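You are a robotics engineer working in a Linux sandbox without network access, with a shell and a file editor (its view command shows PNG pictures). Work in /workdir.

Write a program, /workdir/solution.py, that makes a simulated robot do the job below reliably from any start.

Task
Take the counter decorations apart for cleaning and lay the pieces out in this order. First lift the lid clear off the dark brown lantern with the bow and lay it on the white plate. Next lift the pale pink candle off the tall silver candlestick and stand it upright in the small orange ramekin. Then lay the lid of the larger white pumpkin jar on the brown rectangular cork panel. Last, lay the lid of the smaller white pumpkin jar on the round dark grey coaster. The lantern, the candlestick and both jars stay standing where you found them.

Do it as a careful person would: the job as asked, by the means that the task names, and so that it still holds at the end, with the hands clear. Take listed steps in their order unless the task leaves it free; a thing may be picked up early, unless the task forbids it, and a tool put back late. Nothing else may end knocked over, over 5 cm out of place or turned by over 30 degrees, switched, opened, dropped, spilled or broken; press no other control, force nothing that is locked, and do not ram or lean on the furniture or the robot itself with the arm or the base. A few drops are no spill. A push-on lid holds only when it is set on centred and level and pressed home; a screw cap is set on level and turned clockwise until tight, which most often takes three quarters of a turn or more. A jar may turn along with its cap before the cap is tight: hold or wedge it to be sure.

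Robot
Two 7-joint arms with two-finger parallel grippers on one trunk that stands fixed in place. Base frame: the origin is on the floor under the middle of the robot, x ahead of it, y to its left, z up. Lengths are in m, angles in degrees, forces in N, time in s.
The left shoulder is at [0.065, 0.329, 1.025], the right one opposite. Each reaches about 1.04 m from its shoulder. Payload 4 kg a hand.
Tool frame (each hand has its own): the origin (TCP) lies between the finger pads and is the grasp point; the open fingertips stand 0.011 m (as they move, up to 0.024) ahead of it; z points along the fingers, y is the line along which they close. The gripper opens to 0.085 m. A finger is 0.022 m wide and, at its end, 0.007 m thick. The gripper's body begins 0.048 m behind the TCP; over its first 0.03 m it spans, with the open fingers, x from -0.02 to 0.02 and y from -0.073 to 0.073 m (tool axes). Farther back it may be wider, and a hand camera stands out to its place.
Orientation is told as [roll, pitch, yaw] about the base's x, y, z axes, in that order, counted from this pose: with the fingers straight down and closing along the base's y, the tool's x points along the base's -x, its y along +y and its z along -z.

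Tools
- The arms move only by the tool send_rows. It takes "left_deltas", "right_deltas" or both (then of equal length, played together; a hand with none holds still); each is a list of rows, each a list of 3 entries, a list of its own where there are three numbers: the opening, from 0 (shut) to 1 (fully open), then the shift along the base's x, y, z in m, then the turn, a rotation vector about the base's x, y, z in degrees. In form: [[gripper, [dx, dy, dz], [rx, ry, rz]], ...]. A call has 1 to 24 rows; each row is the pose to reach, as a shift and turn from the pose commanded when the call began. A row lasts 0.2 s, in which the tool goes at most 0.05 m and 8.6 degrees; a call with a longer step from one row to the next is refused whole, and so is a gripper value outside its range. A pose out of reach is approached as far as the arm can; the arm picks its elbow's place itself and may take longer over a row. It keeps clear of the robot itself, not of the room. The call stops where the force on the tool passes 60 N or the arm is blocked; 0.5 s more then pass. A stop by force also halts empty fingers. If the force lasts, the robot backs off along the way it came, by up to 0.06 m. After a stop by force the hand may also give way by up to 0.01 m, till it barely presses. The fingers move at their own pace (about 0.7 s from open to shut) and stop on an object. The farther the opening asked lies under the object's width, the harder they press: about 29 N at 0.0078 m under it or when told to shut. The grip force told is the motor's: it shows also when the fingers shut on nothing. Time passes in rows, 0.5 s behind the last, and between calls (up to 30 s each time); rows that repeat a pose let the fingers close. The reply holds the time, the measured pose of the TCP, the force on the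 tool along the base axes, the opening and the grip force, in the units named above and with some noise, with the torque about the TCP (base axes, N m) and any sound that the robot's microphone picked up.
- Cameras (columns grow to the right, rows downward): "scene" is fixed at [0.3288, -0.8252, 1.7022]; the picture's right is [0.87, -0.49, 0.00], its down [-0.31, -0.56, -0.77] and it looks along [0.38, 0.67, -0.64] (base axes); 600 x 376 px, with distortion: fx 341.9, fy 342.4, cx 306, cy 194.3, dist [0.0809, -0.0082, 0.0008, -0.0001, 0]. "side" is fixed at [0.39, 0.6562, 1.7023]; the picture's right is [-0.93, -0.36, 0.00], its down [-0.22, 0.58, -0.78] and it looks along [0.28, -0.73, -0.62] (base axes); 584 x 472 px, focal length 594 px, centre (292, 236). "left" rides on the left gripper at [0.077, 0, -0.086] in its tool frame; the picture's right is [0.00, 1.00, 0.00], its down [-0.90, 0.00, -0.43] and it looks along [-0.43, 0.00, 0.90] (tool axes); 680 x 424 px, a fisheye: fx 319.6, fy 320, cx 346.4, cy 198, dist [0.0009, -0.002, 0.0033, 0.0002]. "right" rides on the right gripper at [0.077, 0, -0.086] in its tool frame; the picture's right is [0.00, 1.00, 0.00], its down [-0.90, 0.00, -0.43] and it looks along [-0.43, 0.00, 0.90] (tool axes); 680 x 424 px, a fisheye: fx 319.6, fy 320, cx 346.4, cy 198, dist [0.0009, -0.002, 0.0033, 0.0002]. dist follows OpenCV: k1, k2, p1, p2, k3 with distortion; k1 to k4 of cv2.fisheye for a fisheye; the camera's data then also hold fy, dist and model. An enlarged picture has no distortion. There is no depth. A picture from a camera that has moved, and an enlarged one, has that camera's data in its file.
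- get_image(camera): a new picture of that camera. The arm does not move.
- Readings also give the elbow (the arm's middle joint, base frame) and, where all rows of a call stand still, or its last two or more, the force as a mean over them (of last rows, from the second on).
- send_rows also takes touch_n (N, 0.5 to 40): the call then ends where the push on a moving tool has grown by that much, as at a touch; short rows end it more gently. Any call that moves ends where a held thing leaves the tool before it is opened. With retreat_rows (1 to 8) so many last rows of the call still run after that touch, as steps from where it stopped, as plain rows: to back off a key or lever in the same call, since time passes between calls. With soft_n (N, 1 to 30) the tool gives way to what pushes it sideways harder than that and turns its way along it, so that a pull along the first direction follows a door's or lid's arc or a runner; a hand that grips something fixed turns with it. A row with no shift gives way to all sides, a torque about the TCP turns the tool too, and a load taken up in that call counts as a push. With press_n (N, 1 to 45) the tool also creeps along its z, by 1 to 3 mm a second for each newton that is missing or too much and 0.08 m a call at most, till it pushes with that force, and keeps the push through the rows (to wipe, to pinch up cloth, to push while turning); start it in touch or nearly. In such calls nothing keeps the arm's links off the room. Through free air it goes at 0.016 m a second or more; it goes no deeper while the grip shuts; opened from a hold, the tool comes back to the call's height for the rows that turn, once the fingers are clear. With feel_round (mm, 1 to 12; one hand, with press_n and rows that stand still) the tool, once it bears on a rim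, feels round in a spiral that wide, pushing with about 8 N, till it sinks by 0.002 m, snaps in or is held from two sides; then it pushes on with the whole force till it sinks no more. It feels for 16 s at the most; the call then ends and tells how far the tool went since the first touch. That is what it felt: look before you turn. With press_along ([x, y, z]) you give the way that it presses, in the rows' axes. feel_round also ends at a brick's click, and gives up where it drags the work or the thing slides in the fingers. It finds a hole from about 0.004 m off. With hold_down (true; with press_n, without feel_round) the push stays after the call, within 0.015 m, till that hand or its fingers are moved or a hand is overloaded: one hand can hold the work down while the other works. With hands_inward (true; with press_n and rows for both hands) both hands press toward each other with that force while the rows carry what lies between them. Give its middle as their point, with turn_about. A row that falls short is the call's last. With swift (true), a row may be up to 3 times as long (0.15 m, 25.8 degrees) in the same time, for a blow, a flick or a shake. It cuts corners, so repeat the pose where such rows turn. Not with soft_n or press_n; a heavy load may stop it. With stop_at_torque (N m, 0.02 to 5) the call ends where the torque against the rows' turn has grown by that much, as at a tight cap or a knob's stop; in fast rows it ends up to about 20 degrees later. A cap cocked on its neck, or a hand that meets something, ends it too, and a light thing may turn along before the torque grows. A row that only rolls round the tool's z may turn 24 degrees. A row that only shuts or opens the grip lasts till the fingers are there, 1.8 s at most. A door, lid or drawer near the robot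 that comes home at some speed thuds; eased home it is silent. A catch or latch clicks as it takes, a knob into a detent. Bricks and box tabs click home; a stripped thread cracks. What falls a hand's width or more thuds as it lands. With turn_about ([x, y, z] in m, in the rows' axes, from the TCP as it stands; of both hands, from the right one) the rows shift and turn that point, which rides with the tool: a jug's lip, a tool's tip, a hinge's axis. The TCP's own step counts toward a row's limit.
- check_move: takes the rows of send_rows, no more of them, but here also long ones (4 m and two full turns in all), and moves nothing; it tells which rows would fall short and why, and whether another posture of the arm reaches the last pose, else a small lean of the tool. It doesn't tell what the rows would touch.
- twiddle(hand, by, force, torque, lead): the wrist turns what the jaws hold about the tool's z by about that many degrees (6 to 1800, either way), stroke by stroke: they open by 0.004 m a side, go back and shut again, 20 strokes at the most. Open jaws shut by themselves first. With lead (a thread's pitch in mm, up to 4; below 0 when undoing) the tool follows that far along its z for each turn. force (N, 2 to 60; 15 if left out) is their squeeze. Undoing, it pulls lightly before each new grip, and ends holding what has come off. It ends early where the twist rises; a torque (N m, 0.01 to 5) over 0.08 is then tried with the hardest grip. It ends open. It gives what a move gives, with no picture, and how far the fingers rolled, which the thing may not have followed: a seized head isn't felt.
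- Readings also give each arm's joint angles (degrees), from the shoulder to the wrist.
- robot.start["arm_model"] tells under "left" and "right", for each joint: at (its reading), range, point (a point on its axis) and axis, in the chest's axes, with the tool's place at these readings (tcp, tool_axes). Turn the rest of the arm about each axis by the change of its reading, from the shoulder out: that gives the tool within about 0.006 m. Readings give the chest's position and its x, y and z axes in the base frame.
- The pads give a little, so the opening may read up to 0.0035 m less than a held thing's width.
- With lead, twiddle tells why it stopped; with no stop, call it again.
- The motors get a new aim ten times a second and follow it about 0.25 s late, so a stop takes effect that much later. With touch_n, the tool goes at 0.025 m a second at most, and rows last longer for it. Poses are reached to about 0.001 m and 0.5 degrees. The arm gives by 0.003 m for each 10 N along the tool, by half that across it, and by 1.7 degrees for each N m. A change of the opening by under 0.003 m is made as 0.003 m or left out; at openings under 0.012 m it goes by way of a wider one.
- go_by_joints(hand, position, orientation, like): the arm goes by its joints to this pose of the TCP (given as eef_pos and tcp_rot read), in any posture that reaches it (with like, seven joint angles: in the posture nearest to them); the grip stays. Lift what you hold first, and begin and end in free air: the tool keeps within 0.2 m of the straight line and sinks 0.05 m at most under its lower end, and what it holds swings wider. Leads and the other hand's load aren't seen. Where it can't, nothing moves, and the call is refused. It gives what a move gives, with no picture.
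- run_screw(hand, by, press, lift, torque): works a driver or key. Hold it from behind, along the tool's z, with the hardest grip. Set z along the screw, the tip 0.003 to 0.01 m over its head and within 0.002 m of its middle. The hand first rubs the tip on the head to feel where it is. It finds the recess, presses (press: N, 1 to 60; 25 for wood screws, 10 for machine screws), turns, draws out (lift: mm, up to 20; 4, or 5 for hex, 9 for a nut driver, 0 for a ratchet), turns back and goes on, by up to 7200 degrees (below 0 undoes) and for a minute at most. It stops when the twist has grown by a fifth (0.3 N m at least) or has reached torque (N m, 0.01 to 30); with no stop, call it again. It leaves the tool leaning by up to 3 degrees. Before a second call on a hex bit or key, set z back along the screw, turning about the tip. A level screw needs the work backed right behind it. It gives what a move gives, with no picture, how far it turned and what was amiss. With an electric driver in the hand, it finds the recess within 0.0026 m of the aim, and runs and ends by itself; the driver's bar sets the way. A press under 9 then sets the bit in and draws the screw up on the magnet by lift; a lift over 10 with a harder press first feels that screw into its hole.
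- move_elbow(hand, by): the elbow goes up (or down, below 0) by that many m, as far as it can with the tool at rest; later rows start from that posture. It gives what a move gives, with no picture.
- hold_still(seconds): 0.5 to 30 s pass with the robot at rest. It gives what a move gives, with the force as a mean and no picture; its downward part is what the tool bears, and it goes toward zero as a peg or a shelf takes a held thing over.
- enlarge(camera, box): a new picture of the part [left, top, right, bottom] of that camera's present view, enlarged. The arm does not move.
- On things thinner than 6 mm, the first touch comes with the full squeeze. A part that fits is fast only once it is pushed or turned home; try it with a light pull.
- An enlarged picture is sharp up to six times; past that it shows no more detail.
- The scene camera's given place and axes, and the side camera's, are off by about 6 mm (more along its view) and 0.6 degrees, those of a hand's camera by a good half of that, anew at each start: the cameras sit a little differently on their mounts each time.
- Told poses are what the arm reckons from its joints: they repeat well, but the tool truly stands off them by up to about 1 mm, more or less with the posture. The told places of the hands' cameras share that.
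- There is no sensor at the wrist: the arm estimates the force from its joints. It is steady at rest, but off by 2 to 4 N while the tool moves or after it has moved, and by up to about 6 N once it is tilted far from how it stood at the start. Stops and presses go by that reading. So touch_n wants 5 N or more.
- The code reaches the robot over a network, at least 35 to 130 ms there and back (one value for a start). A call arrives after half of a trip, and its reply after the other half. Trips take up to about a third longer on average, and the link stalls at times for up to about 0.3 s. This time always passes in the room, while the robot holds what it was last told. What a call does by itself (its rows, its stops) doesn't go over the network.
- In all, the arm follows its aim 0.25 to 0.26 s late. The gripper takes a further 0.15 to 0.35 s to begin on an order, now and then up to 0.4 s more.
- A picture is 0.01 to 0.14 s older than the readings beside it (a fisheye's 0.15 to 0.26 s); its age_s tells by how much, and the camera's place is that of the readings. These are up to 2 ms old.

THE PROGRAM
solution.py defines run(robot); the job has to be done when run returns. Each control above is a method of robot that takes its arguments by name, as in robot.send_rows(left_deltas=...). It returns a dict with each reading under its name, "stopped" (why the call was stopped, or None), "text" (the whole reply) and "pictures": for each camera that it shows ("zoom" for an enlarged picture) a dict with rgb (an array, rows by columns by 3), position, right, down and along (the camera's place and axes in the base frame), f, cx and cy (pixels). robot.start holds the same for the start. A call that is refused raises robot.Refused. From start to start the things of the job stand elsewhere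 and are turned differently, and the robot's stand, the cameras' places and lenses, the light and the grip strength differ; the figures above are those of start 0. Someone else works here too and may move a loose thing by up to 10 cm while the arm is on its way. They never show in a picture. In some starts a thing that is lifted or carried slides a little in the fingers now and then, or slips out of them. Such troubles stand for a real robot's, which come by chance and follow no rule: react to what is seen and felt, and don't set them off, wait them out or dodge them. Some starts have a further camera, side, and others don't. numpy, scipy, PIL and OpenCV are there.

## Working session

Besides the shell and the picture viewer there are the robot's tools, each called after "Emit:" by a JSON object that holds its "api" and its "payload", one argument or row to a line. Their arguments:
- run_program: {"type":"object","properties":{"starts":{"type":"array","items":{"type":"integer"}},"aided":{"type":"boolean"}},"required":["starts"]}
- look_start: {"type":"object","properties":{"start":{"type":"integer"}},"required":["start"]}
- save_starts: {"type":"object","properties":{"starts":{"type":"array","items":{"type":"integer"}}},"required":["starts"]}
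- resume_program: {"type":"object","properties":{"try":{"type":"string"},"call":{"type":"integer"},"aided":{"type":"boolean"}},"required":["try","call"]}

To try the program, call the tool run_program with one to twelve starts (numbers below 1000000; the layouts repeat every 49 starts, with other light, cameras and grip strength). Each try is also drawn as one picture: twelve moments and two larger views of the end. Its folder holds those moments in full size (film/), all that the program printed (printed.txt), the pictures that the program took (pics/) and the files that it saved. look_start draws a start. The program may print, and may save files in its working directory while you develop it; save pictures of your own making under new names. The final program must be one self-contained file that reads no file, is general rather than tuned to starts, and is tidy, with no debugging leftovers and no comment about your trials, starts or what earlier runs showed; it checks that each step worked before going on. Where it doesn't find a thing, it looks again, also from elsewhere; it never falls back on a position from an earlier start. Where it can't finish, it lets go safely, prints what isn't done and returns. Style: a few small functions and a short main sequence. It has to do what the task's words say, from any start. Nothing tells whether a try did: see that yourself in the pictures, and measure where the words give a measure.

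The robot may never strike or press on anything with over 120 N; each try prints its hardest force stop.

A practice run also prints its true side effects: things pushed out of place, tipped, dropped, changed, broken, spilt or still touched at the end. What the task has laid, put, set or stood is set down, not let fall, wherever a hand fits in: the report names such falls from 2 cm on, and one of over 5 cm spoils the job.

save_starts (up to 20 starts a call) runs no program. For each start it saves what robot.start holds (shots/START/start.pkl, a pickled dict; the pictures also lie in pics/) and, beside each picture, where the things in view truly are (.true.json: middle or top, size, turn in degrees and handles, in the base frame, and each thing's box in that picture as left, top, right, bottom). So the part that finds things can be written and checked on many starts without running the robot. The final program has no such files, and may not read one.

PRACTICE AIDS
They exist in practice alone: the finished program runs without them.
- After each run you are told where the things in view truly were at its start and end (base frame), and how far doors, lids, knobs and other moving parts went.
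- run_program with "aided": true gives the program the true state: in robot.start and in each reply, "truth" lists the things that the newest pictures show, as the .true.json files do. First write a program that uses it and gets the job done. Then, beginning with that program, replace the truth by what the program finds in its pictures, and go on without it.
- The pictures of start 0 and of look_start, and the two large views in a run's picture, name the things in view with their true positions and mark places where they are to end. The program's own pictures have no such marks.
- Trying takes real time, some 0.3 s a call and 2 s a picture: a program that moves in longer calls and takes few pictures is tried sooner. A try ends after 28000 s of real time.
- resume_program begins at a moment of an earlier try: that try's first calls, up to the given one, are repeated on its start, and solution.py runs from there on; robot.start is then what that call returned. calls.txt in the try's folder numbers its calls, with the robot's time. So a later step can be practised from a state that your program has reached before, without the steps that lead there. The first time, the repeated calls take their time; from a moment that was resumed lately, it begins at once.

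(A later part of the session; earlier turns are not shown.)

```bash
cd /workdir/dev; ls; wc -l r_*.py; cat r_head.py r_see.py
```

```text
a.txt
b.txt
base.py
cab.py
cal5.pkl
calib.pkl
clean.py
data.py
e1.py
e2.py
e3.py
f3a.txt
f3b.txt
fa.txt
fake.py
fake2.py
fake3.py
fake4.py
fake5.py
fake_all.txt
fb.txt
feas.py
flog_0.txt
flog_1.txt
flog_10.txt
flog_11.txt
flog_12.txt
flog_13.txt
flog_14.txt
flog_15.txt
flog_16.txt
flog_17.txt
flog_18.txt
flog_19.txt
flog_2.txt
flog_20.txt
flog_21.txt
flog_22.txt
flog_23.txt
flog_24.txt
flog_25.txt
flog_26.txt
flog_27.txt
flog_28.txt
flog_29.txt
flog_3.txt
flog_30.txt
flog_31.txt
flog_32.txt
flog_33.txt
flog_34.txt
flog_35.txt
flog_4.txt
flog_5.txt
flog_6.txt
flog_7.txt
flog_8.txt
flog_9.txt
geo.py
kin.py
lg.sh
log.txt
m1.png
m2.png
m3.png
mk.sh
mkres.py
mont.py
mounts.pkl
o.png
o0.png
o1.png
p_aid.py
p_head.py
p_job0.py
p_move.py
probe2.pkl
q_head.py
q_see.py
r_aid.py
r_head.py
r_job.py
r_move.py
r_see.py
st.py
t1.py
t10.py
t11.py
t12.py
t13.py
t14.py
t15.py
t2.py
t3.py
t4.py
t5.py
t6.py
t7.py
t8.py
t9.py
tab.py
tab.txt
tab2.py
u1.py
u2.py
u3.py
u4.py
u5.py
u6.py
u7.py
u8.py
v1
v1.py
v2
v2.py
v3
vis.py
w0.py
w1.py
w10.py
w11.py
w2.py
w20.py
w21.py
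w22.py
w23.py
w24.py
w25.py
w3.py
w4.py
w5.py
w6.py
w7.py
w8.py
w9.py
x_a.py
x_b.py
x_c.py
x_drop.py
x_last.py
x_putback.py
   84 r_aid.py
  164 r_head.py
  364 r_job.py
  176 r_move.py
  158 r_see.py
  946 total
"""Take the counter decorations apart and lay the pieces out for cleaning.

The hand cameras survey the counter. For each piece one hand then grips and carries it,
while the other hand's camera watches the place it is to go to. After any trouble the
hands withdraw, survey the counter afresh and go on from what they see.

Lengths are in m, angles in degrees, both in the base frame. A thing's place is
(x, y, z, heading, lean, toward): the middle of its foot, its turn, and how it leans.
A hand's pose is (x, y, z, heading, tilt, bank): the fingers swing from straight down by
tilt toward heading, with the camera on top, and the hand banks about that heading.
"""
from collections import namedtuple

import cv2
import numpy as np
from scipy.optimize import least_squares
from scipy.spatial.distance import cdist
from scipy.spatial.transform import Rotation

UP = np.array([0.0, 0.0, 1.0])
RANDOM = np.random.default_rng(0)

# A shape is a rectangle with the half sides core, swollen by a profile of (radius, height).
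# colour: log brightness, red less green and green less blue, against the white counter.
# least: the fit from which it counts as seen. seat: the height at which a piece rests on it.
# rims: the profile's corners that show as edges. ribs: how many grooves run up its side.
Shape = namedtuple("Shape", "core profile colour least seat rims ribs", defaults=(None, 0, None, (), 0))
ROUND, WHITE = (0, 0), (0.03, 0.01, 0.01)
COUNTER, COUNTER_DEPTH, COUNTER_THICKNESS = 0.915, 0.61, 0.04
CABINET_UNDERSIDE, CABINET_DEPTH = 1.366, 0.335
THINGS = {
    "cork panel": Shape((0.119, 0.059), [(0, 0), (0, 0.013)], (-0.57, 0.29, 0.34), 0.45, 0.015),
    "plate": Shape(ROUND, [(0.06, 0), (0.1, 0.02)], WHITE, 0.45, 0.012, (1,)),
    "coaster": Shape(ROUND, [(0.046, 0), (0.048, 0.005)], (-1.1, 0.04, -0.02), 0.5, 0.007, (0, 1)),
    "large jar": Shape(ROUND, [(0.065, 0), (0.099, 0.04), (0.112, 0.09), (0.106, 0.125), (0.094, 0.159), (0.067, 0.185)],
                       WHITE, 0.42, 0.185, (), 14),
    "small jar": Shape(ROUND, [(0.059, 0), (0.085, 0.035), (0.095, 0.078), (0.094, 0.112), (0.078, 0.141), (0.06, 0.165)],
                       WHITE, 0.42, 0.165, (), 14),
    "basket": Shape((0.082, 0.123), [(0, 0), (0, 0.184)], (-1.0, 0.44, 0.2), 0.28),
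    "lantern": Shape((0.058, 0.058), [(0, 0), (0, 0.217)], (-1.1, 0.32, 0.13), 0.22, 0.217),
    "green vase": Shape(ROUND, [(0.048, 0), (0.059, 0.03), (0.059, 0.18), (0.048, 0.21), (0.046, 0.225)],
                        (-0.63, -0.12, 0.09), 0.25, None, (0, 4)),
    "yellow vase": Shape(ROUND, [(0.038, 0), (0.055, 0.06), (0.055, 0.15), (0.034, 0.2), (0.035, 0.223)],
                         (-0.5, 0.12, 0.72), 0.25, None, (0, 4)),
    "storage jar": Shape(ROUND, [(0.045, 0), (0.048, 0.14), (0.043, 0.168)], (-0.95, 0.28, 0.15), 0.28, None, (0, 2)),
    "candlestick": Shape(ROUND, [(0.062, 0), (0.061, 0.004), (0.015, 0.035)], (-0.55, 0.04, 0.13), 0.42, 0.3, (0,)),
    "ramekin": Shape(ROUND, [(0.038, 0), (0.042, 0.046)], (-0.85, 0.52, 0.28), 0.19, 0.004, (0, 1)),
    "lantern lid": Shape((0.059, 0.059), [(0, 0), (0, 0.014)], (-1.2, 0.25, 0.05), 0.29),
    "candle": Shape(ROUND, [(0.019, 0), (0.013, 0.05), (0.0075, 0.1)], (-0.27, 0.06, 0.04), 0.43, None, (2,)),
    "large lid": Shape(ROUND, [(0.02, -0.001), (0.066, 0), (0.063, 0.014), (0.013, 0.039)], WHITE, 0.28, None, (1, 2), 14),
    "small lid": Shape(ROUND, [(0.02, -0.001), (0.056, 0), (0.054, 0.013), (0.014, 0.04)], WHITE, 0.28, None, (1, 2), 14),
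}
# What stands out from a thing, and how far along the thing's heading; only for keeping clear.
STEM = Shape(ROUND, [(0.012, 0.03), (0.012, 0.06)])
FITTINGS = {
    "lantern": (Shape((0.008, 0.075), [(0, 0.1), (0, 0.285)]), -0.068),
    "lantern lid": (Shape(ROUND, [(0.05, 0.012), (0.02, 0.045)]), 0),
    "candlestick": (Shape(ROUND, [(0.021, 0), (0.021, 0.3)]), 0),
    "basket": (Shape((0.03, 0.07), [(0, 0.18), (0, 0.235)]), 0),
    "large lid": (STEM, 0),
    "small lid": (STEM, 0),
}


class Trouble(Exception):
    """Something did not go as it should."""


# ---------------------------------------------------------------- geometry

def ahead(heading):
    angle = np.radians(heading)
    return np.stack([np.cos(angle), np.sin(angle), 0 * angle], -1)


def rotations(order, angles):
    return Rotation.from_euler(order, angles.reshape(-1, 3), degrees=True).as_matrix().reshape(*angles.shape, 3)


def place_axes(place):
    """Rows: forward, left and up of one place or of many."""
    return rotations("zyz", place[..., 3:]).swapaxes(-1, -2)


def tool_axes(pose):
    """Columns: the tool's x, y and z at one pose or at many."""
    return rotations("ZXY", pose[..., [3, 5, 4]] * (1, 1, -1)) * (1, -1, -1)


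def shifted(pose, shift):
    return np.concatenate([pose[..., :3] + shift, pose[..., 3:]], -1)


def backed(pose, distance):
    return shifted(pose, -distance * tool_axes(pose)[..., 2])


def bringing(spot, point, heading, tilt, bank=0):
    """The poses at these angles that bring a spot, given in the tool's axes, to a point."""
    pose = np.stack(np.broadcast_arrays(*point.T, heading, tilt, bank), -1)
    return shifted(pose, -tool_axes(pose) @ spot)


def apart(one, other):
    return np.linalg.norm(one[:2] - other[:2])


def grid(middle, reach, spacing):
    """Places on the counter round a point."""
    x, y = np.meshgrid(*(np.linspace(-r, r, 2 * int(r / spacing) + 3) for r in np.broadcast_to(reach, 2)))
    return np.c_[x.ravel(), y.ravel(), np.zeros((x.size, 4))] + (*middle[:2], COUNTER, 0, 0, 0)


def polyline(corners, steps=4):
    """Evenly spaced points along straight legs; corners is (..., corner, coordinate)."""
    count = corners.shape[-2]
    at = np.linspace(0, count - 1, (count - 1) * steps + 1)
    return np.maximum(1 - np.abs(at[:, None] - np.arange(count)), 0) @ corners


def arc(start, goal, bends, count):
    """Poses along cubic curves from start to goal whose two inner control points are bent aside."""
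    t = np.linspace(0, 1, count + 1)[:, None]
    return start + t * (goal - start) + np.hstack([3 * t * (1 - t) ** 2, 3 * t * t * (1 - t)]) @ bends


def extent(shape):
    """A shape's greatest radius and its height."""
    return np.max(shape.profile, 0)


def outside(*excesses):
    """Signed distance from a block, given how far points lie beyond each of its faces."""
    excesses = np.stack(np.broadcast_arrays(*excesses))
    return np.linalg.norm(np.maximum(excesses, 0), axis=0) + np.minimum(excesses.max(0), 0)


def core_distance(points, shape, place):
    return outside(*(np.abs((points - place[:3]) @ place_axes(place)[:2].T) - shape.core).T)


def solid_distance(points, shape, place):
    """Distance of points from a thing, taken as a stack of slabs."""
    (r, z), height = np.array(shape.profile).T, (points - place[:3]) @ place_axes(place)[2:].T
    return outside(core_distance(points, shape, place)[:, None] - np.maximum(r[1:], r[:-1]),
                   np.maximum(z[:-1] - height, height - z[1:])).min(1)


def narrow(cost, samples, spread, low=-np.inf, high=np.inf, count=160, rounds=5):
    """The cheapest point of a random search that closes in on the best of the samples."""
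    for k in range(rounds):
        best = samples[np.argsort(cost(samples))[:count // 16]]
        near = RANDOM.normal(best[RANDOM.integers(len(best), size=count)], np.multiply(spread, 0.6 ** k))
        samples = np.vstack([best, np.clip(near, low, high)])
    return best[0]


def minimise(cost, low, high, count=160, rounds=5):
    """The same within a box, whose middle is among the first samples."""
    low, high = np.array(low, float), np.array(high, float)
    samples = np.vstack([(low + high) / 2, RANDOM.uniform(low, high, (2 * count, len(low)))])
    return narrow(cost, samples, 0.14 * (high - low), low, high, count, rounds)


# ---------------------------------------------------------------- seeing
# Things are found by laying their outlines over the pictures at many places.

CAMERA_IN_HAND = np.array([0.077, 0.0, -0.086])
PAD, PAD_OFFSET = Shape((0.0118, 0.00275), [(0, -0.0265), (0, 0.011)]), 0.0462


def box_outline(shape, places, eye):
    """Points on a box's edges at many places, their tangents, and which of them the eye can see."""
    (_, low), (_, high) = shape.profile
    half, middle, edges = np.r_[shape.core, (high - low) / 2], (low + high) / 2 * UP, []
    for along, one, two in (np.roll(np.eye(3), k, 0) for k in range(3)):
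        count = int(np.clip(16 * (half @ along) / half.max(), 1, 10))
        edges += [(middle + half * (a + b + t * along), along, a, b) for a in (one, -one) for b in (two, -two)
                  for t in (2 * np.arange(count) + 1) / count - 1]
    points, tangents, *faces = (np.array(part) @ place_axes(places) for part in zip(*edges))
    points += places[:, None, :3]
    return points, tangents, np.any([((eye - points) * face).sum(-1) > 0 for face in faces], 0)


def round_outline(shape, places, eye):
    """The same for a turned shape: its two sides, its ribs and its rims."""
    (r, z), axes = np.array(shape.profile).T, place_axes(places)
    x, y, above = (axes @ (eye - places[:, :3])[..., None]).transpose(1, 0, 2)
    bearing, slopes = np.degrees(np.arctan2(y, x)), np.diff(r) / np.diff(z)
    horizon = np.degrees(np.arccos(np.clip((r[1:] + slopes * (above - z[1:])) / np.hypot(x, y), -1, 1)))
    length, spacing = np.r_[0, np.cumsum(np.hypot(np.diff(r), np.diff(z)))], max(z[-1], 2 * r.max()) / 12
    stations = np.arange(min(spacing, length[-1]) / 2, length[-1], spacing)
    band, parts = np.searchsorted(length, stations) - 1, []
    radius, height = (np.interp(stations, length, column)[:, None] for column in (r, z))
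    lines = [(ahead(bearing + side * horizon[:, band]), horizon[:, band] % 180 > 0) for side in (-1, 1)]
    for rib in np.linspace(0, 360, shape.ribs, endpoint=False):
        facing = np.abs((rib - bearing + 180) % 360 - 180) < horizon[:, band] - 6
        lines.append((0.93 * ahead(rib + 0 * facing), facing))
    for out, shown in lines:
        parts.append((out * radius + height * UP, out * slopes[band, None] + UP, shown))
    for k in shape.rims:
        angle = np.linspace(-180, 180, int(2 * np.pi * r[k] / spacing) + 4, endpoint=False)
        end_faces_eye = (above > z[k]) * (k == len(z) - 1) + (above < z[k]) * (k == 0)
        limit = np.maximum(horizon[:, max(k - 1, 0):k + 1].max(1, keepdims=True), 180 * end_faces_eye)
        out = ahead(bearing + angle)
        parts.append((out * r[k] + z[k] * UP, np.cross(UP, out), np.abs(angle) <= limit))
    points, tangents, shown = (np.concatenate(part, 1) for part in zip(*parts))
    return points @ axes + places[:, None, :3], tangents @ axes, shown


class View:
    """A hand camera's picture, prepared for matching: its edges' directions and its colours."""

    def __init__(self, picture, tcp, frame, mount):
        self.picture, self.tcp, self.frame = picture, tcp, frame
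        self.remount(*mount)
        tone = np.log(cv2.GaussianBlur(picture["rgb"].astype(np.float32), (0, 0), 0.9) + 20)
        gy, gx = np.gradient(tone, axis=(0, 1))
        tensor = np.dstack([(gx * gx + gy * gy).sum(2), (gy * gy - gx * gx).sum(2), -2 * (gx * gy).sum(2)])
        tensor = cv2.GaussianBlur(tensor, (0, 0), 0.8)
        self.sharp = tensor[..., 1:] / (0.5 * tensor + cv2.GaussianBlur(tensor, (0, 0), 4) + 1e-4)[..., :1]
        self.soft = 1.5 * cv2.GaussianBlur(self.sharp, (0, 0), 2)
        counter = self.sample(tone, self.project(grid((0.8, self.eye[1]), (0.3, 0.5), 0.02)[None, :, :3]))[0]
        light = counter.mean(1)
        white = np.median(counter[light >= np.median(light[light > 0])], axis=0)
        self.colour = ((tone - white) @ [[1 / 3, 1, 0], [1 / 3, -1, 1], [1 / 3, 0, -1]]).astype(np.float32)

    def remount(self, shift, turn):
        """Correct the camera's told place by a shift and by a turn about the TCP, in the tool's axes."""
        turn = Rotation.from_rotvec(self.frame @ turn).as_matrix()
        self.shift, self.eye = shift, self.tcp + turn @ (self.picture["position"] - self.tcp + self.frame @ shift)
        self.axes = np.array([self.picture[axis] for axis in ("right", "down", "along")]) @ turn.T

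    def project(self, points):
        x, y, z = np.moveaxis((points - self.eye) @ self.axes.T, -1, 0)
        r, lens = np.hypot(x, y) + 1e-9, self.picture
        angle = np.arctan2(r, z)
        gain = angle * np.polyval([*lens["dist"][::-1], 1], angle * angle) / r
        return np.stack([lens["cx"] + lens["f"] * gain * x, lens["cy"] + lens["fy"] * gain * y], -1)

    @staticmethod
    def sample(image, pixels, beyond=0):
        return cv2.remap(image, pixels.astype(np.float32), None, cv2.INTER_LINEAR, borderValue=(beyond,) * 3)

    def edge_fit(self, points, tangents, soft):
        """How well the picture's edges run along the tangents: 0 by chance, about 1 at best."""
        pixels = self.project(points)
        u, v = np.moveaxis(self.project(points + 0.002 * tangents) - pixels, -1, 0)
        a, b = np.moveaxis(self.sample(self.soft if soft else self.sharp, pixels), -1, 0)
        return (a * (u * u - v * v) + b * 2 * u * v) / (u * u + v * v + 1e-9)

    def colour_fit(self, points, colour):
        off = (self.sample(self.colour, self.project(points), beyond=9) - colour) / (0.4, 0.13, 0.13)
        return np.exp(-0.5 * (off ** 2).sum(-1))

    def fit(self, shape, places, soft=False, bonus=0):
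        """For each place, how much of a shape's outline shows, with the shape's colour inside it."""
        points, tangents, shown = (box_outline if any(shape.core) else round_outline)(shape, places, self.eye)
        inside = 0.7 * points + 0.3 * points.mean(1, keepdims=True)
        fits = (self.edge_fit(points, tangents, soft) + bonus) * (0.2 + 0.8 * self.colour_fit(inside, shape.colour))
        return (fits * shown).sum(1) / (shown.sum(1) + 1e-9)


def fit(views, shape, places, soft=False, bonus=0):
    """The mean fit in the better of the views, since the thing may be hidden in some."""
    fits = np.sort([view.fit(shape, places, soft, bonus) for view in views], 0)
    return fits[len(views) // 2 if len(views) > 2 else 0:].mean(0)


def locate(views, shape, places, spacing):
    """The place at or near one of the given ones where a shape fits best, and its fit."""
    period = 360 / shape.ribs if shape.ribs else 0 if not any(shape.core) else 180 / (1 + (shape.core[0] == shape.core[1]))
    spread = np.array([spacing, spacing, 0, 7 * bool(period), 0, 0]) + np.array([0, 0, 0.006, 0, 7, 15]) * bool(places[0, 4])
    if period:
        places = places[np.argsort(-fit(views, shape, places, True, bonus=0.5))[:300]]
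        places = np.vstack([places + (0, 0, 0, heading, 0, 0) for heading in np.arange(-period / 2, period / 2, 7)])
    rough = narrow(lambda at: -fit(views, shape, at, True), places, spread / 2, rounds=3)
    place = minimise(lambda at: -sum(view.fit(shape, at) for view in views), rough - 1.5 * spread, rough + 1.5 * spread)
    return place, fit(views, shape, place[None])[0]


def counter_middle(views):
    """The place of the counter's middle, from the line under its front edge."""
    def cost(places):
        forward, left, _ = place_axes(places[:, None]).transpose(2, 0, 1, 3)
        edge = places[:, None, :3] - COUNTER_DEPTH / 2 * forward - COUNTER_THICKNESS * UP
        return -sum(view.edge_fit(edge + np.linspace(-0.7, 0.7, 40)[:, None] * left, left, True).mean(1) for view in views)
    return minimise(cost, (0.6, 0, COUNTER, -15, 0, 0), (1.1, 0, COUNTER, 15, 0, 0), count=800)


def camera_shift(views):
    """How far a camera sits off its told place, as seen from the pads of the open fingers."""
    def cost(shifts, soft):
        total = 0
        for y in (-PAD_OFFSET, PAD_OFFSET):
            points, tangents, shown = box_outline(PAD, np.c_[(0, y, 0) - shifts, 0 * shifts], CAMERA_IN_HAND)
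            for view in views:
                total -= (view.edge_fit(view.tcp + points @ view.frame.T, tangents @ view.frame.T, soft) * shown).mean(1)
        return total
    rough = minimise(lambda shifts: cost(shifts, True), [-0.01] * 3, [0.01] * 3, count=800)
    return minimise(lambda shifts: cost(shifts, False), rough - 0.002, rough + 0.002)


def camera_turns(cameras, landmarks):
    """The small turns of the cameras that make all their views agree on where the landmarks lie."""
    sightings = []
    for k, (shape, place) in enumerate(landmarks):
        for view in sum(cameras, []):
            seen, quality = locate([view], shape, grid(place, 0.012, 0.006), 0.004)
            if quality > shape.least:
                sightings.append((view, k, view.project(seen[:3])))

    def errors(guess):
        turns, spots = guess[:6].reshape(2, 3), guess[6:].reshape(-1, 2)
        for views, turn in zip(cameras, turns):
            for view in views:
                view.remount(view.shift, turn)
        return np.concatenate([40 * guess[:6]] + [view.project(np.r_[spots[k], COUNTER]) - at for view, k, at in sightings])
    guess = np.concatenate([np.zeros(6)] + [place[:2] for _, place in landmarks])
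    return least_squares(errors, guess, loss="soft_l1", f_scale=0.5).x[:6].reshape(2, 3)
```

```bash
cd /workdir/dev; cat r_move.py r_job.py
```

```text
# ---------------------------------------------------------------- moving
# Moves are tried out on a model of the arm and of the counter before they are sent.

FINGERS_DOWN = np.diag([-1.0, 1.0, -1.0])
FULL_OPENING = 0.085
ELBOW_UP = [45, -35, 15, 105, 35, 55, -35]
HAND_BALLS = [(0, 0, z, 0.039) for z in np.arange(-0.09, -0.25, -0.03)] + [
    (0, 0, -0.275, 0.048), (0, 0, -0.309, 0.052), (-0.04, 0, -0.103, 0.022),
    (0.075, 0, -0.095, 0.021), (0.052, -0.027, -0.148, 0.023), (0.052, 0.027, -0.148, 0.023)]


def room_distance(points, counter, places):
    """Distance of points from the robot's mast, the furniture and the things on the counter."""
    x, y, z = points.T
    from_wall = COUNTER_DEPTH / 2 - (points - counter[:3]) @ ahead(counter[3])
    from_mast = np.hypot(x + 0.05, y)
    known = [place[1] for place in places.values()]
    unexplored = np.minimum(max(known) - y, y - min(known)) + 0.1
    gap = np.min([outside(from_mast - 0.035, z - 1.6), outside(from_mast - 0.12, np.abs(z - 1.55) - 0.05),
                  outside(from_wall - COUNTER_DEPTH, z - COUNTER), from_wall - 0.02,
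                  outside(from_wall - COUNTER_DEPTH, unexplored, z - COUNTER - 0.12),
                  outside(from_wall - CABINET_DEPTH, CABINET_UNDERSIDE - z)], 0)
    solids = [(THINGS[name], place) for name, place in places.items()]
    solids += [(shape, shifted(places[name], offset * ahead(places[name][3])))
               for name, (shape, offset) in FITTINGS.items() if name in places]
    for shape, place in solids:
        radius, top = extent(shape) + (np.hypot(*shape.core) + 0.12, place[2] + 0.12)
        near = (z < top) & ((x - place[0]) ** 2 + (y - place[1]) ** 2 < radius ** 2)
        gap[near] = np.minimum(gap[near], solid_distance(points[near], shape, place))
    return gap


class Arm:
    """One arm: its readings, its camera, a model of its links, and its moves."""

    def __init__(self, cell, side):
        self.cell, self.side = cell, side
        self.opening, self.mount, self.hold = FULL_OPENING, np.zeros((2, 3)), None
        start = cell.robot.start
        model, chest = start["arm_model"][side], np.array(start["chest axes"])
        self.zero, self.limits = np.radians(model["at"]), np.radians(model["range"])
        self.points = np.array(model["point"] + [model["tcp"]]) @ chest + start["chest position"]
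        self.axes = np.array(model["axis"]) @ chest
        self.tool = (np.array(model["tool_axes"]) @ chest).T

    def read(self, what):
        return np.array(self.cell.readings[f"{self.side}_{what}"])

    @property
    def frame(self):
        return Rotation.from_euler("xyz", self.read("tcp_rot"), degrees=True).as_matrix() @ FINGERS_DOWN

    @property
    def pose(self):
        heading, bank, pitch = Rotation.from_matrix(self.frame * (1, -1, -1)).as_euler("ZXY", degrees=True)
        return np.r_[self.read("eef_pos"), heading, -pitch, bank]

    def look(self):
        """A picture, once the hand has been still for longer than the picture's age."""
        self.cell.call("hold_still", seconds=0.5)
        picture = self.cell.call("get_image", camera=self.side)["pictures"][self.side]
        return View(picture, self.read("eef_pos"), self.frame, self.mount)

    def chain(self, joints):
        """Joint points (with the TCP last), joint axes and tool axes for many postures."""
        turn, points, axes = np.eye(3)[None], [np.tile(self.points[0], (len(joints), 1))], []
        for j, axis in enumerate(self.axes):
            turn = turn @ Rotation.from_rotvec(np.outer(joints[:, j] - self.zero[j], axis)).as_matrix()
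            axes.append(turn @ axis)
            points.append(points[-1] + turn @ (self.points[j + 1] - self.points[j]))
        return np.stack(points, 1), np.stack(axes, 1), turn @ self.tool

    def track(self, joints, poses, steps):
        """Follow poses by the least motion of the joints, as the controller does."""
        wanted = tool_axes(poses)
        for k in range(steps + 1):
            points, axes, tool = self.chain(joints)
            turn = Rotation.from_matrix(wanted @ tool.transpose(0, 2, 1)).as_rotvec()
            error = np.hstack([poses[:, :3] - points[:, 7], 0.3 * turn])
            if k == steps:
                return joints, points, np.linalg.norm(error, axis=1)
            lever = np.concatenate([np.cross(axes, points[:, 7:] - points[:, :7]), 0.3 * axes], 2)
            step = (lever @ np.linalg.solve(lever.transpose(0, 2, 1) @ lever + 2e-4 * np.eye(6), error[..., None]))[..., 0]
            joints = np.clip(joints + step / np.maximum(1, np.abs(step).max(1, keepdims=True) / 0.4), *self.limits.T)

    def balls(self, poses, points):
        """Centres and radii of balls that cover the links, the hand and its load."""
        half = self.opening / 2
        fingers = [(0, side * y, z, r) for side in (-1, 1) for y, z, r in (
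            (half + 0.005, 0.012, 0.012), (half + 0.006, -0.008, 0.012), (half + 0.012, -0.032, 0.021),
            (half / 2 + 0.031, -0.058, 0.02), (0.046, -0.08, 0.02))]
        hand = np.vstack(HAND_BALLS + fingers + (list(self.hold.balls) if self.hold else []))
        links = polyline(points[:, [1, 3, 5]], 6)[:, 3:-1]
        centres = poses[:, None, :3] + hand[:, :3] @ tool_axes(poses).transpose(0, 2, 1)
        return np.hstack([links, centres]), np.r_[np.full(links.shape[1], 0.05), hand[:, 3]]

    def risk(self, paths, skip=None):
        """For each path a cost for nearness and strain, and its least clearance (below 0 if out of reach)."""
        joints, cost, least = np.tile(np.radians(self.read("joint angles")), (len(paths), 1)), 0, 1
        for poses in arc(self.pose, paths[:, :1], np.zeros((2, 6)), 6).transpose(1, 0, 2)[1:]:
            joints = self.track(joints, poses, 2)[0]
        for poses in paths.transpose(1, 0, 2):
            joints, points, miss = self.track(joints, poses, 3)
            centres, radii = self.balls(poses, points)
            gaps = self.cell.distance(centres, self, skip) - radii
            slack = np.minimum(joints - self.limits[:, 0], self.limits[:, 1] - joints)
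            cost = cost + np.exp(-np.maximum(gaps, -0.03) / 0.008).sum(1) + np.exp(-slack / 0.08).sum(1) + miss * 1000
            least = np.minimum(least, np.where(miss < 0.004, gaps.min(1), -miss))
        return cost, least

    def exposure(self, paths):
        """For each path a cost for carrying a piece far, high, or near the counter's edge."""
        feet = paths[..., :3] + tool_axes(paths) @ self.hold.foot
        inward = COUNTER_DEPTH / 2 + (feet - self.cell.counter[:3]) @ ahead(self.cell.counter[3])
        danger = 25 * (feet[..., 2] - COUNTER) + 30 * np.exp(-inward / 0.05)
        return (danger[:, 1:] * np.linalg.norm(np.diff(feet, axis=1), axis=2)).sum(1)

    def choose(self, legs, ranges, price, skip=None):
        """The parameters within ranges for which legs gives the safest and cheapest move."""
        for _ in range(2):
            best = minimise(lambda params: self.risk(polyline(legs(params)), skip)[0] + price(params), *zip(*ranges))[None]
            if self.risk(polyline(legs(best)), skip)[1][0] > 0:
                return best
        raise Trouble(f"there is no room for the {self.side} hand")

    def travel(self, goal):
        """Go to a pose along a curve that keeps clear of everything known."""
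        start = self.pose
        count = int(np.max(np.abs(goal - start) / (0.02, 0.02, 0.02, 5, 5, 5))) + 6
        most = np.tile([0.25, 0.25, 0.25, 40, 8 if self.hold else 30, 2], 2)
        allowed = min(0, self.risk(start[None, None])[1][0] - 0.002)

        def cost(bends):
            paths = arc(start, goal, bends.reshape(-1, 2, 6), count)
            return self.risk(paths)[0] + 0.3 * ((bends / most) ** 2).sum(1) + (self.exposure(paths) if self.hold else 0)
        for effort in (64, 128, 256):
            bends = np.zeros(12) if cost(np.zeros((1, 12)))[0] < 0.3 else minimise(cost, -most, most, effort, rounds=7)
            path = arc(start, goal, bends.reshape(2, 6), count)
            if self.risk(path[None])[1][0] > allowed:
                return self.follow(path, 0.03)
            most = 1.3 * most
        raise Trouble(f"there is no clear way for the {self.side} arm")

    def follow(self, path, stride, **options):
        """Send a path as rows of that length; tell whether it ended at an asked-for touch."""
        steps = np.diff(path, axis=0)
        work = np.maximum(np.linalg.norm(steps[:, :3], axis=1) / stride, np.abs(steps[:, 3:]).sum(1) / 8)
        work = np.r_[0, np.cumsum(work + 1e-6)]
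        at = np.linspace(0, work[-1], int(work[-1]) + 2)[1:]
        path = np.stack([np.interp(at, work, column) for column in path.T], 1)
        for poses in np.array_split(path, (len(path) + 23) // 24):
            turns = Rotation.from_matrix(tool_axes(poses) @ self.frame.T).as_rotvec(degrees=True)
            stopped = self.send(poses[:, :3] - self.read("eef_pos"), turns, **options)
            if stopped and "touch_n" in options:
                return True
            if stopped or np.linalg.norm(self.read("eef_pos") - poses[-1, :3]) > 0.012:
                raise Trouble(f"the {self.side} arm fell short: {stopped or 'out of reach'}")
        return False

    def send(self, shifts, turns, **options):
        rows = [[self.opening / FULL_OPENING, list(map(float, s)), list(map(float, t))] for s, t in zip(shifts, turns)]
        return self.cell.call("send_rows", **{self.side + "_deltas": rows}, **options)["stopped"]

    def go(self, goal, stride=0.02, **options):
        return self.follow(np.array([self.pose, goal]), stride, **options)

    def set_opening(self, opening):
        self.opening = opening
        self.send([(0, 0, 0)], [(0, 0, 0)])

    def take_posture(self, pose):
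        """Go by the joints to a pose in free air, with the elbow up and outward."""
        angles = Rotation.from_matrix(tool_axes(pose) @ FINGERS_DOWN).as_euler("xyz", degrees=True)
        self.cell.call("go_by_joints", hand=self.side, position=pose[:3].tolist(), orientation=angles.tolist(), like=ELBOW_UP)


# ---------------------------------------------------------------- knowing where things are

MIRROR = {"left": np.ones(6), "right": np.array([1, -1, 1, -1, 1, -1])}
REST = np.array([0.3, 0.33, 1.3, 0, 60, 0])
SURVEY = np.array([[0.33, 0.32, 1.45, -10, 54, 0], [0.3, 0.52, 1.3, -12, 62, 0], [0.32, 0.08, 1.28, -6, 64, 0]])
WHOLE_COUNTER, MOVED_BY = (0.35, 0.85), 0.11
EXPECTED = 0.6  # the share of the least fit that will do just where a thing is expected
LANDMARKS = ("cork panel", "plate", "coaster")
JAR_LIDS = ("large lid", "small lid")
PIECES = ("lantern lid", "candle", *JAR_LIDS)
UPRIGHT = [np.zeros(6)]
PROPPED_ON_STEM = [(0, 0, 0.052, 0, 132, toward) for toward in range(0, 360, 30)]


class Cell:
    """The robot with its newest readings, and where things were last seen."""

    def __init__(self, robot):
        self.robot, self.readings = robot, dict(robot.start)
        self.counter, self.places, self.let_go = None, {}, {}
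        self.arms = {side: Arm(self, side) for side in MIRROR}

    def call(self, control, **arguments):
        try:
            reply = getattr(self.robot, control)(**arguments)
        except self.robot.Refused as refusal:
            raise Trouble(f"{control} was refused: {refusal}") from None
        self.readings.update(reply)
        return reply

    def other(self, arm):
        return self.arms["left" if arm.side == "right" else "right"]

    def distance(self, points, arm, skip=None):
        """Distance of points from all that an arm could hit, its fellow included."""
        flat, other = points.reshape(-1, 3), self.other(arm)
        joints = other.chain(np.radians(other.read("joint angles"))[None])[0]
        fellow = cdist(flat, polyline(joints[0, [1, 3, 5, 7]], 5)).min(1) - 0.09
        places = {name: place for name, place in self.places.items() if name != skip}
        return np.minimum(room_distance(flat, self.counter, places), fellow).reshape(points.shape[:-1])

    def room_for(self, name, places):
        """Those places where a thing could stand; a piece is raised on to the seat that is there."""
        depth = COUNTER_DEPTH / 2 + (places - self.counter)[:, :3] @ ahead(self.counter[3])
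        free = (depth > 0) & (depth < COUNTER_DEPTH - 0.09)
        for other, place in self.places.items():
            shape = THINGS[other]
            over = core_distance(places[:, :3], shape, place) <= extent(shape)[0]
            if name in PIECES and shape.seat:
                places[over, 2] = COUNTER + shape.seat
            elif other != name and (name in PIECES or other not in PIECES):
                free &= ~over
        return places[free]

    def guess(self, name, views, around, reach, lies=UPRIGHT):
        """The likeliest place of a thing round a point, and its fit as a share of the least needed."""
        spacing = 0.016 * min(np.linalg.norm(view.eye - around[:3]) for view in views)
        places = self.room_for(name, grid(around, reach, spacing))
        found = [locate(views, THINGS[name], places + lie, spacing) for lie in lies if len(places)]
        place, quality = max(found, key=lambda result: result[1], default=(around, 0))
        return place, quality / THINGS[name].least

    def find(self, name, views, around, reach, needed=1, lies=UPRIGHT):
        """Look for a thing round a point; note its place and say so if the views show it."""
        place, share = self.guess(name, views, around, reach, lies)
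        if share > needed:
            self.places[name] = place
        return share > needed

    def confirm(self, name, view):
        """Say whether a close view shows a thing where it is thought to be, and refine its place."""
        shape, before, spread = THINGS[name], self.places[name], np.array([0.012, 0.012, 0, 12, 0, 0])
        self.places[name] = minimise(lambda at: ((at - before)[:, :2] ** 2).sum(1) / 0.03 ** 2 - view.fit(shape, at),
                                     before - spread, before + spread, count=320)
        return view.fit(shape, self.places[name][None])[0] > EXPECTED * shape.least


def calibrate(cell, cameras):
    """Learn how the cameras sit on their mounts, and where the counter is."""
    views = sum(cameras, [])
    for arm, own in zip(cell.arms.values(), cameras):
        arm.mount[0] = camera_shift(own)
        for view in own:
            view.remount(*arm.mount)
    cell.counter = counter_middle(views)
    seen = [name for name in LANDMARKS if cell.find(name, views, cell.counter, WHOLE_COUNTER)]
    turns = camera_turns(cameras, [(THINGS[name], cell.places[name]) for name in seen])
    for arm, own, turn in zip(cell.arms.values(), cameras, turns):
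        arm.mount[1] = turn
        for view in own:
            view.remount(*arm.mount)
    cell.counter = counter_middle(views)


def survey(cell):
    """Look over the whole counter from six sides and find what stands on it; return the views."""
    cameras = []
    for arm in cell.arms.values():
        arm.set_opening(FULL_OPENING)
        cameras.append([])
        for pose in SURVEY * MIRROR[arm.side]:
            arm.go(pose, 0.045)
            cameras[-1].append(arm.look())
        arm.go(REST * MIRROR[arm.side], 0.045)
    if cell.counter is None:
        calibrate(cell, cameras)
    views = sum(cameras, [])
    for name in THINGS:
        if name not in PIECES and not (name in cell.places and cell.find(name, views, cell.places[name], MOVED_BY)):
            cell.find(name, views, cell.counter, WHOLE_COUNTER)
    return views


def look_at(arm, point, headings, elevation):
    """A picture of a point from nearby, along a clear line of sight of about that elevation."""
    def sight(params):
        rise = np.radians(params[:, 1:2])
        return UP * np.sin(rise) - ahead(params[:, 0]) * np.cos(rise)

    def legs(params):
        return bringing(CAMERA_IN_HAND, point + params[:, 2:] * sight(params), params[:, 0], 104 - params[:, 1])[:, None]

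    def price(params):
        gaps = arm.cell.distance(point + np.arange(0.07, 0.45, 0.025)[:, None] * sight(params)[:, None], arm)
        return np.exp(-np.maximum(gaps, 0) / 0.02).sum(1) + 3 * params[:, 2] + ((params[:, 1] - elevation) / 30) ** 2
    arm.travel(legs(arm.choose(legs, [headings, (25, 75), (0.28, 0.5)], price))[0, 0])
    return arm.look()


def rest(arm):
    pose = REST * MIRROR[arm.side]
    if arm.cell.counter is not None:
        arm.travel(pose)
    arm.take_posture(pose)


def seek(cell, name, overview, *hints):
    """Look for a thing from close by and from two sides: at likely spots first, then all along the counter."""
    row = cell.counter[:3] + np.outer((0, -0.25, 0.25, -0.5), ahead(cell.counter[3] + 90))
    for spot in cell.guess(name, overview, cell.counter, WHOLE_COUNTER)[0], *hints, *row:
        arm = cell.arms["left" if spot[1] > 0 else "right"]
        views = [look_at(arm, spot[:3] + 0.03 * UP, headings, 55) for headings in ((-70, -15), (15, 70))]
        found = cell.find(name, views, spot, 0.22)
        if not found and name in JAR_LIDS:
            spot = cell.guess(name, views, spot, 0.2, PROPPED_ON_STEM)[0]
            views = [look_at(arm, spot[:3], (-45, 45), elevation) for elevation in (75, 40)]
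            found = cell.find(name, views, spot, 0.02, 1.2, PROPPED_ON_STEM)
        rest(arm)
        if found:
            return
    raise Trouble(f"the {name} is not to be seen")


# ---------------------------------------------------------------- the job

# tilts: of the hand in the grip. corner: where the pads' lowest corner grips, beyond the piece's
# axis and above its foot. width: of a full grip; give: by how much it may change in lifting.
# lean, play: how far the piece may be set down aslant and off centre, to make room for the hand.
Step = namedtuple("Step", "piece home target side tilts corner width give lean play")
STEPS = [
    Step("lantern lid", "lantern", "plate", "left", (24, 34), (0.001, 0.034), 0.043, 0.0015, 1, 0.002),
    Step("candle", "candlestick", "ramekin", "right", (76, 90), (0.0225, 0.051), 0.025, 0.0015, 10, 0.008),
    Step("large lid", "large jar", "cork panel", "right", (78, 84), (0.011, 0.036), 0.022, 0.004, 12, 0.01),
    Step("small lid", "small jar", "coaster", "right", (78, 84), (0.011, 0.036), 0.022, 0.004, 12, 0.002),
]
# A piece in the hand: where it stood, the poses by which it was taken, the first width of the
# grip, and in the tool's axes its foot and the balls that cover its rim.
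Hold = namedtuple("Hold", "piece place entry grip lifted width foot balls")
PAD_CORNER = (-0.011, 0, 0.023)
ATTEMPTS = 6


def take_stock(cell, steps):
    """Find all that the steps need; the first step's piece may have been dropped."""
    views = survey(cell)
    cell.places.pop(steps[0].piece, None)
    for step in steps:
        for name in step.home, step.target:
            if name not in cell.places:
                seek(cell, name, views)
        seat = shifted(cell.places[step.home], THINGS[step.home].seat * UP)
        if not cell.find(step.piece, views, seat, 0.025, EXPECTED) and step.piece not in cell.places:
            seek(cell, step.piece, views, seat, cell.let_go.get(step.piece, cell.places[step.target]))


def take_hold(arm, piece, way):
    """Shut the fingers; from now on the piece is a part of the hand."""
    arm.set_opening(0)
    shape, place, out = THINGS[piece], arm.cell.places.pop(piece), ahead(np.arange(0, 360, 22.5))
    rim = extent(shape)[0] * out + np.clip(1.5 * shape.core[0] * out, -shape.core[0], shape.core[0])
    foot = place[:3] - arm.read("eef_pos")
    centres = (np.vstack([(0, 0, 0), rim]) + 0.012 * UP) @ place_axes(place) + foot
    balls = np.c_[centres @ arm.frame, np.full(len(centres), 0.004)]
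    arm.hold = Hold(piece, place, *way, float(arm.read("width")), foot @ arm.frame, balls)


def check_grip(arm, width, tolerance):
    if abs(arm.read("width") - width) > tolerance:
        raise Trouble(f"the {arm.hold.piece} does not sit well in the fingers")


def lower(arm, down):
    """Go down until the piece rests on something; return by how much that came before the pose."""
    if not arm.go(shifted(down, -0.012 * UP), 0.0015, touch_n=5):
        raise Trouble(f"the {arm.hold.piece} found nothing to rest on")
    return arm.pose[2] - down[2]


def release(arm, clear):
    """Open the fingers, note where the piece now stands, and go to a pose clear of it."""
    hold, arm.hold = arm.hold, None
    arm.cell.places[hold.piece] = np.r_[arm.pose[:3] + arm.frame @ hold.foot, hold.place[3] + arm.pose[3] - hold.grip[3], 0, 0]
    arm.set_opening(min(hold.width + 0.018, FULL_OPENING))
    arm.go(clear, 0.015)


def pick(cell, step, arm):
    """Grip a piece and lift it clear."""
    def legs(params):
        corner = cell.places[step.piece][:3] + step.corner[0] * ahead(params[:, 0]) + step.corner[1] * UP
        grip = bringing(PAD_CORNER, corner, *params.T)
        entry = shifted(grip, 0.07 * UP) if step.tilts[1] < 45 else shifted(backed(grip, 0.09), 0.02 * UP)
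        off_bow = 0.02 * ahead(cell.counter[3]) * (step.home == "lantern")
        return np.stack([entry, grip, shifted(grip, 0.05 * UP + off_bow)], 1)
    arm.set_opening(min(step.width + 0.035, 0.06))
    params = arm.choose(legs, [(-70, 70), step.tilts], lambda params: (params[:, 0] / 60) ** 2, step.piece)
    arm.travel(legs(params)[0, 0])
    if not cell.confirm(step.piece, arm.look()):
        raise Trouble(f"the {step.piece} is not where it was")
    entry, grip, lifted = way = legs(params)[0]
    arm.follow(np.array([arm.pose, entry, grip]), 0.012)
    take_hold(arm, step.piece, way)
    check_grip(arm, step.width, 0.005)
    arm.go(lifted, 0.005)
    check_grip(arm, arm.hold.width, step.give)


def watch(cell, name, watcher, reach):
    """Find a thing at or near its place with the idle hand's camera; say whether it has stayed there."""
    for headings in (-100, 100), (-45, 0), (0, 45):
        view = look_at(watcher, cell.places[name][:3] + 0.03 * UP, headings, 30)
        place, share = cell.guess(name, [view], cell.places[name], reach)
        stayed = apart(place, cell.places[name]) < 0.012
        if share > (EXPECTED if stayed else 1):
            cell.places[name] = place
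            return stayed
    raise Trouble(f"the {name} is not where it should be")


def put(cell, step, arm):
    """Carry the piece to its target and set it down; break off and say so if the target has moved."""
    target, hold, watcher = THINGS[step.target], arm.hold, cell.other(arm)

    def legs(params):
        heading, lean, dx, dy = params.T
        down = bringing(hold.foot, cell.places[step.target][:3] + np.c_[dx, dy, 0 * dx + target.seat], heading, hold.grip[4] + lean)
        return np.stack([shifted(down, max(0.036, extent(target)[1] + 0.02) * UP), down], 1)
    most = np.array([90, step.lean, step.play, step.play])
    params = arm.choose(legs, np.c_[-most, most], lambda params: ((params / most) ** 2).sum(1), step.target)
    arm.travel(legs(params)[0, 0])
    if not watch(cell, step.target, watcher, MOVED_BY):
        rest(watcher)
        return False
    hover, down = legs(params)[0]
    arm.go(hover)
    check_grip(arm, hold.width, 0.008)
    if lower(arm, down) > 0.03:
        raise Trouble(f"the {step.piece} met something above the {step.target}")
    check_grip(arm, hold.width, 0.008)
    release(arm, shifted(hover, 0.015 * UP))
    return True


def pinch_rim(cell, step, arm):
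    """Grip and lift a lid that lies on its back; it swings into line with the pads."""
    place = cell.places[step.piece]

    def legs(params):
        side, (tilt, lean, toward) = np.copysign(1, params[:, 0]), params[:, 1:].T
        grip = bringing((0, 0, extent(THINGS[step.piece])[0] + 0.005), place[:3] + 0.012 * place_axes(place)[2],
                        (toward - 90 * side + 180) % 360 - 180, tilt, side * (90 - lean))
        return np.stack([backed(grip, 0.04), grip, shifted(grip, 0.03 * UP)], 1)
    arm.set_opening(0.045)
    ranges = [(-1, 1), (-75, 75), (max(place[4] - 25, 100), place[4] + 5), (place[5] - 15, place[5] + 15)]
    params = arm.choose(legs, ranges, lambda params: (((params[:, 2:] - place[4:]) / 10) ** 2).sum(1), step.piece)
    entry, grip, lifted = way = legs(params)[0]
    arm.travel(entry)
    arm.go(grip, 0.008)
    cell.places[step.piece] = np.r_[place[:4], params[0, 2:]]
    take_hold(arm, step.piece, way)
    arm.go(lifted, 0.005)
    check_grip(arm, 0.02, 0.01)


def lay_over(cell, step, arm):
    """Turn a pinched lid the right way up, stand its far rim on the target and ease it down."""
    side = -np.sign(arm.hold.grip[5])

    def legs(params):
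        turn, lean, dx, dy = params.T
        height = THINGS[step.target].seat + extent(THINGS[step.piece])[0] * np.sin(np.radians(lean))
        down = bringing(arm.hold.foot, cell.places[step.target][:3] + np.c_[dx, dy, height], turn - 90 * side, 0, side * (90 - lean))
        return np.stack([shifted(down, 0.04 * UP), down, backed(down, 0.04)], 1)
    ranges = [(-60, 60), (15, 30), (-0.02, 0.03), (-0.03, 0.03)]
    hover, down, clear = legs(arm.choose(legs, ranges, lambda params: params[:, 1] / 3, step.target))[0]
    arm.travel(hover)
    lower(arm, down)
    release(arm, clear)


def carry_out(cell, step):
    arm = cell.arms[step.side]
    pick(cell, step, arm)
    if not any(put(cell, step, arm) for _ in range(3)):
        raise Trouble(f"the {step.target} does not stay in its place")
    watch(cell, step.piece, cell.other(arm), 0.01)
    if apart(cell.places[step.piece], cell.places[step.target]) > 0.025:
        raise Trouble(f"the {step.piece} is off the {step.target}")


def withdraw(cell):
    """Put back what a hand still holds, and bring both hands to rest."""
    for arm in sorted(cell.arms.values(), key=lambda arm: (bool(arm.hold), arm.pose[0])):
        hold = arm.hold
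        if hold:
            cell.call("hold_still", seconds=1)
            if arm.read("width") > 0.008:
                if apart(arm.pose, hold.grip) > 0.005:
                    arm.travel(hold.lifted)
                lower(arm, hold.grip)
                release(arm, hold.entry)
            else:
                cell.places[hold.piece], cell.let_go[hold.piece], arm.hold = hold.place, np.r_[arm.pose[:2], COUNTER], None
        rest(arm)


def work(cell, steps):
    withdraw(cell)
    take_stock(cell, steps)
    if cell.places[steps[0].piece][4]:
        pinch_rim(cell, steps[0], cell.arms[steps[0].side])
        lay_over(cell, steps[0], cell.arms[steps[0].side])
        return
    while steps:
        carry_out(cell, steps[0])
        steps.pop(0)
        withdraw(cell)


def attempt(action, *arguments):
    try:
        action(*arguments)
    except Trouble as trouble:
        print(f"Trouble: {trouble}.")


def run(robot):
    cell, steps = Cell(robot), list(STEPS)
    for _ in range(ATTEMPTS):
        if steps:
            attempt(work, cell, steps)
    attempt(withdraw, cell)
    for step in steps:
        print(f"Not done: the {step.piece} has not been laid out on the {step.target}.")
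```

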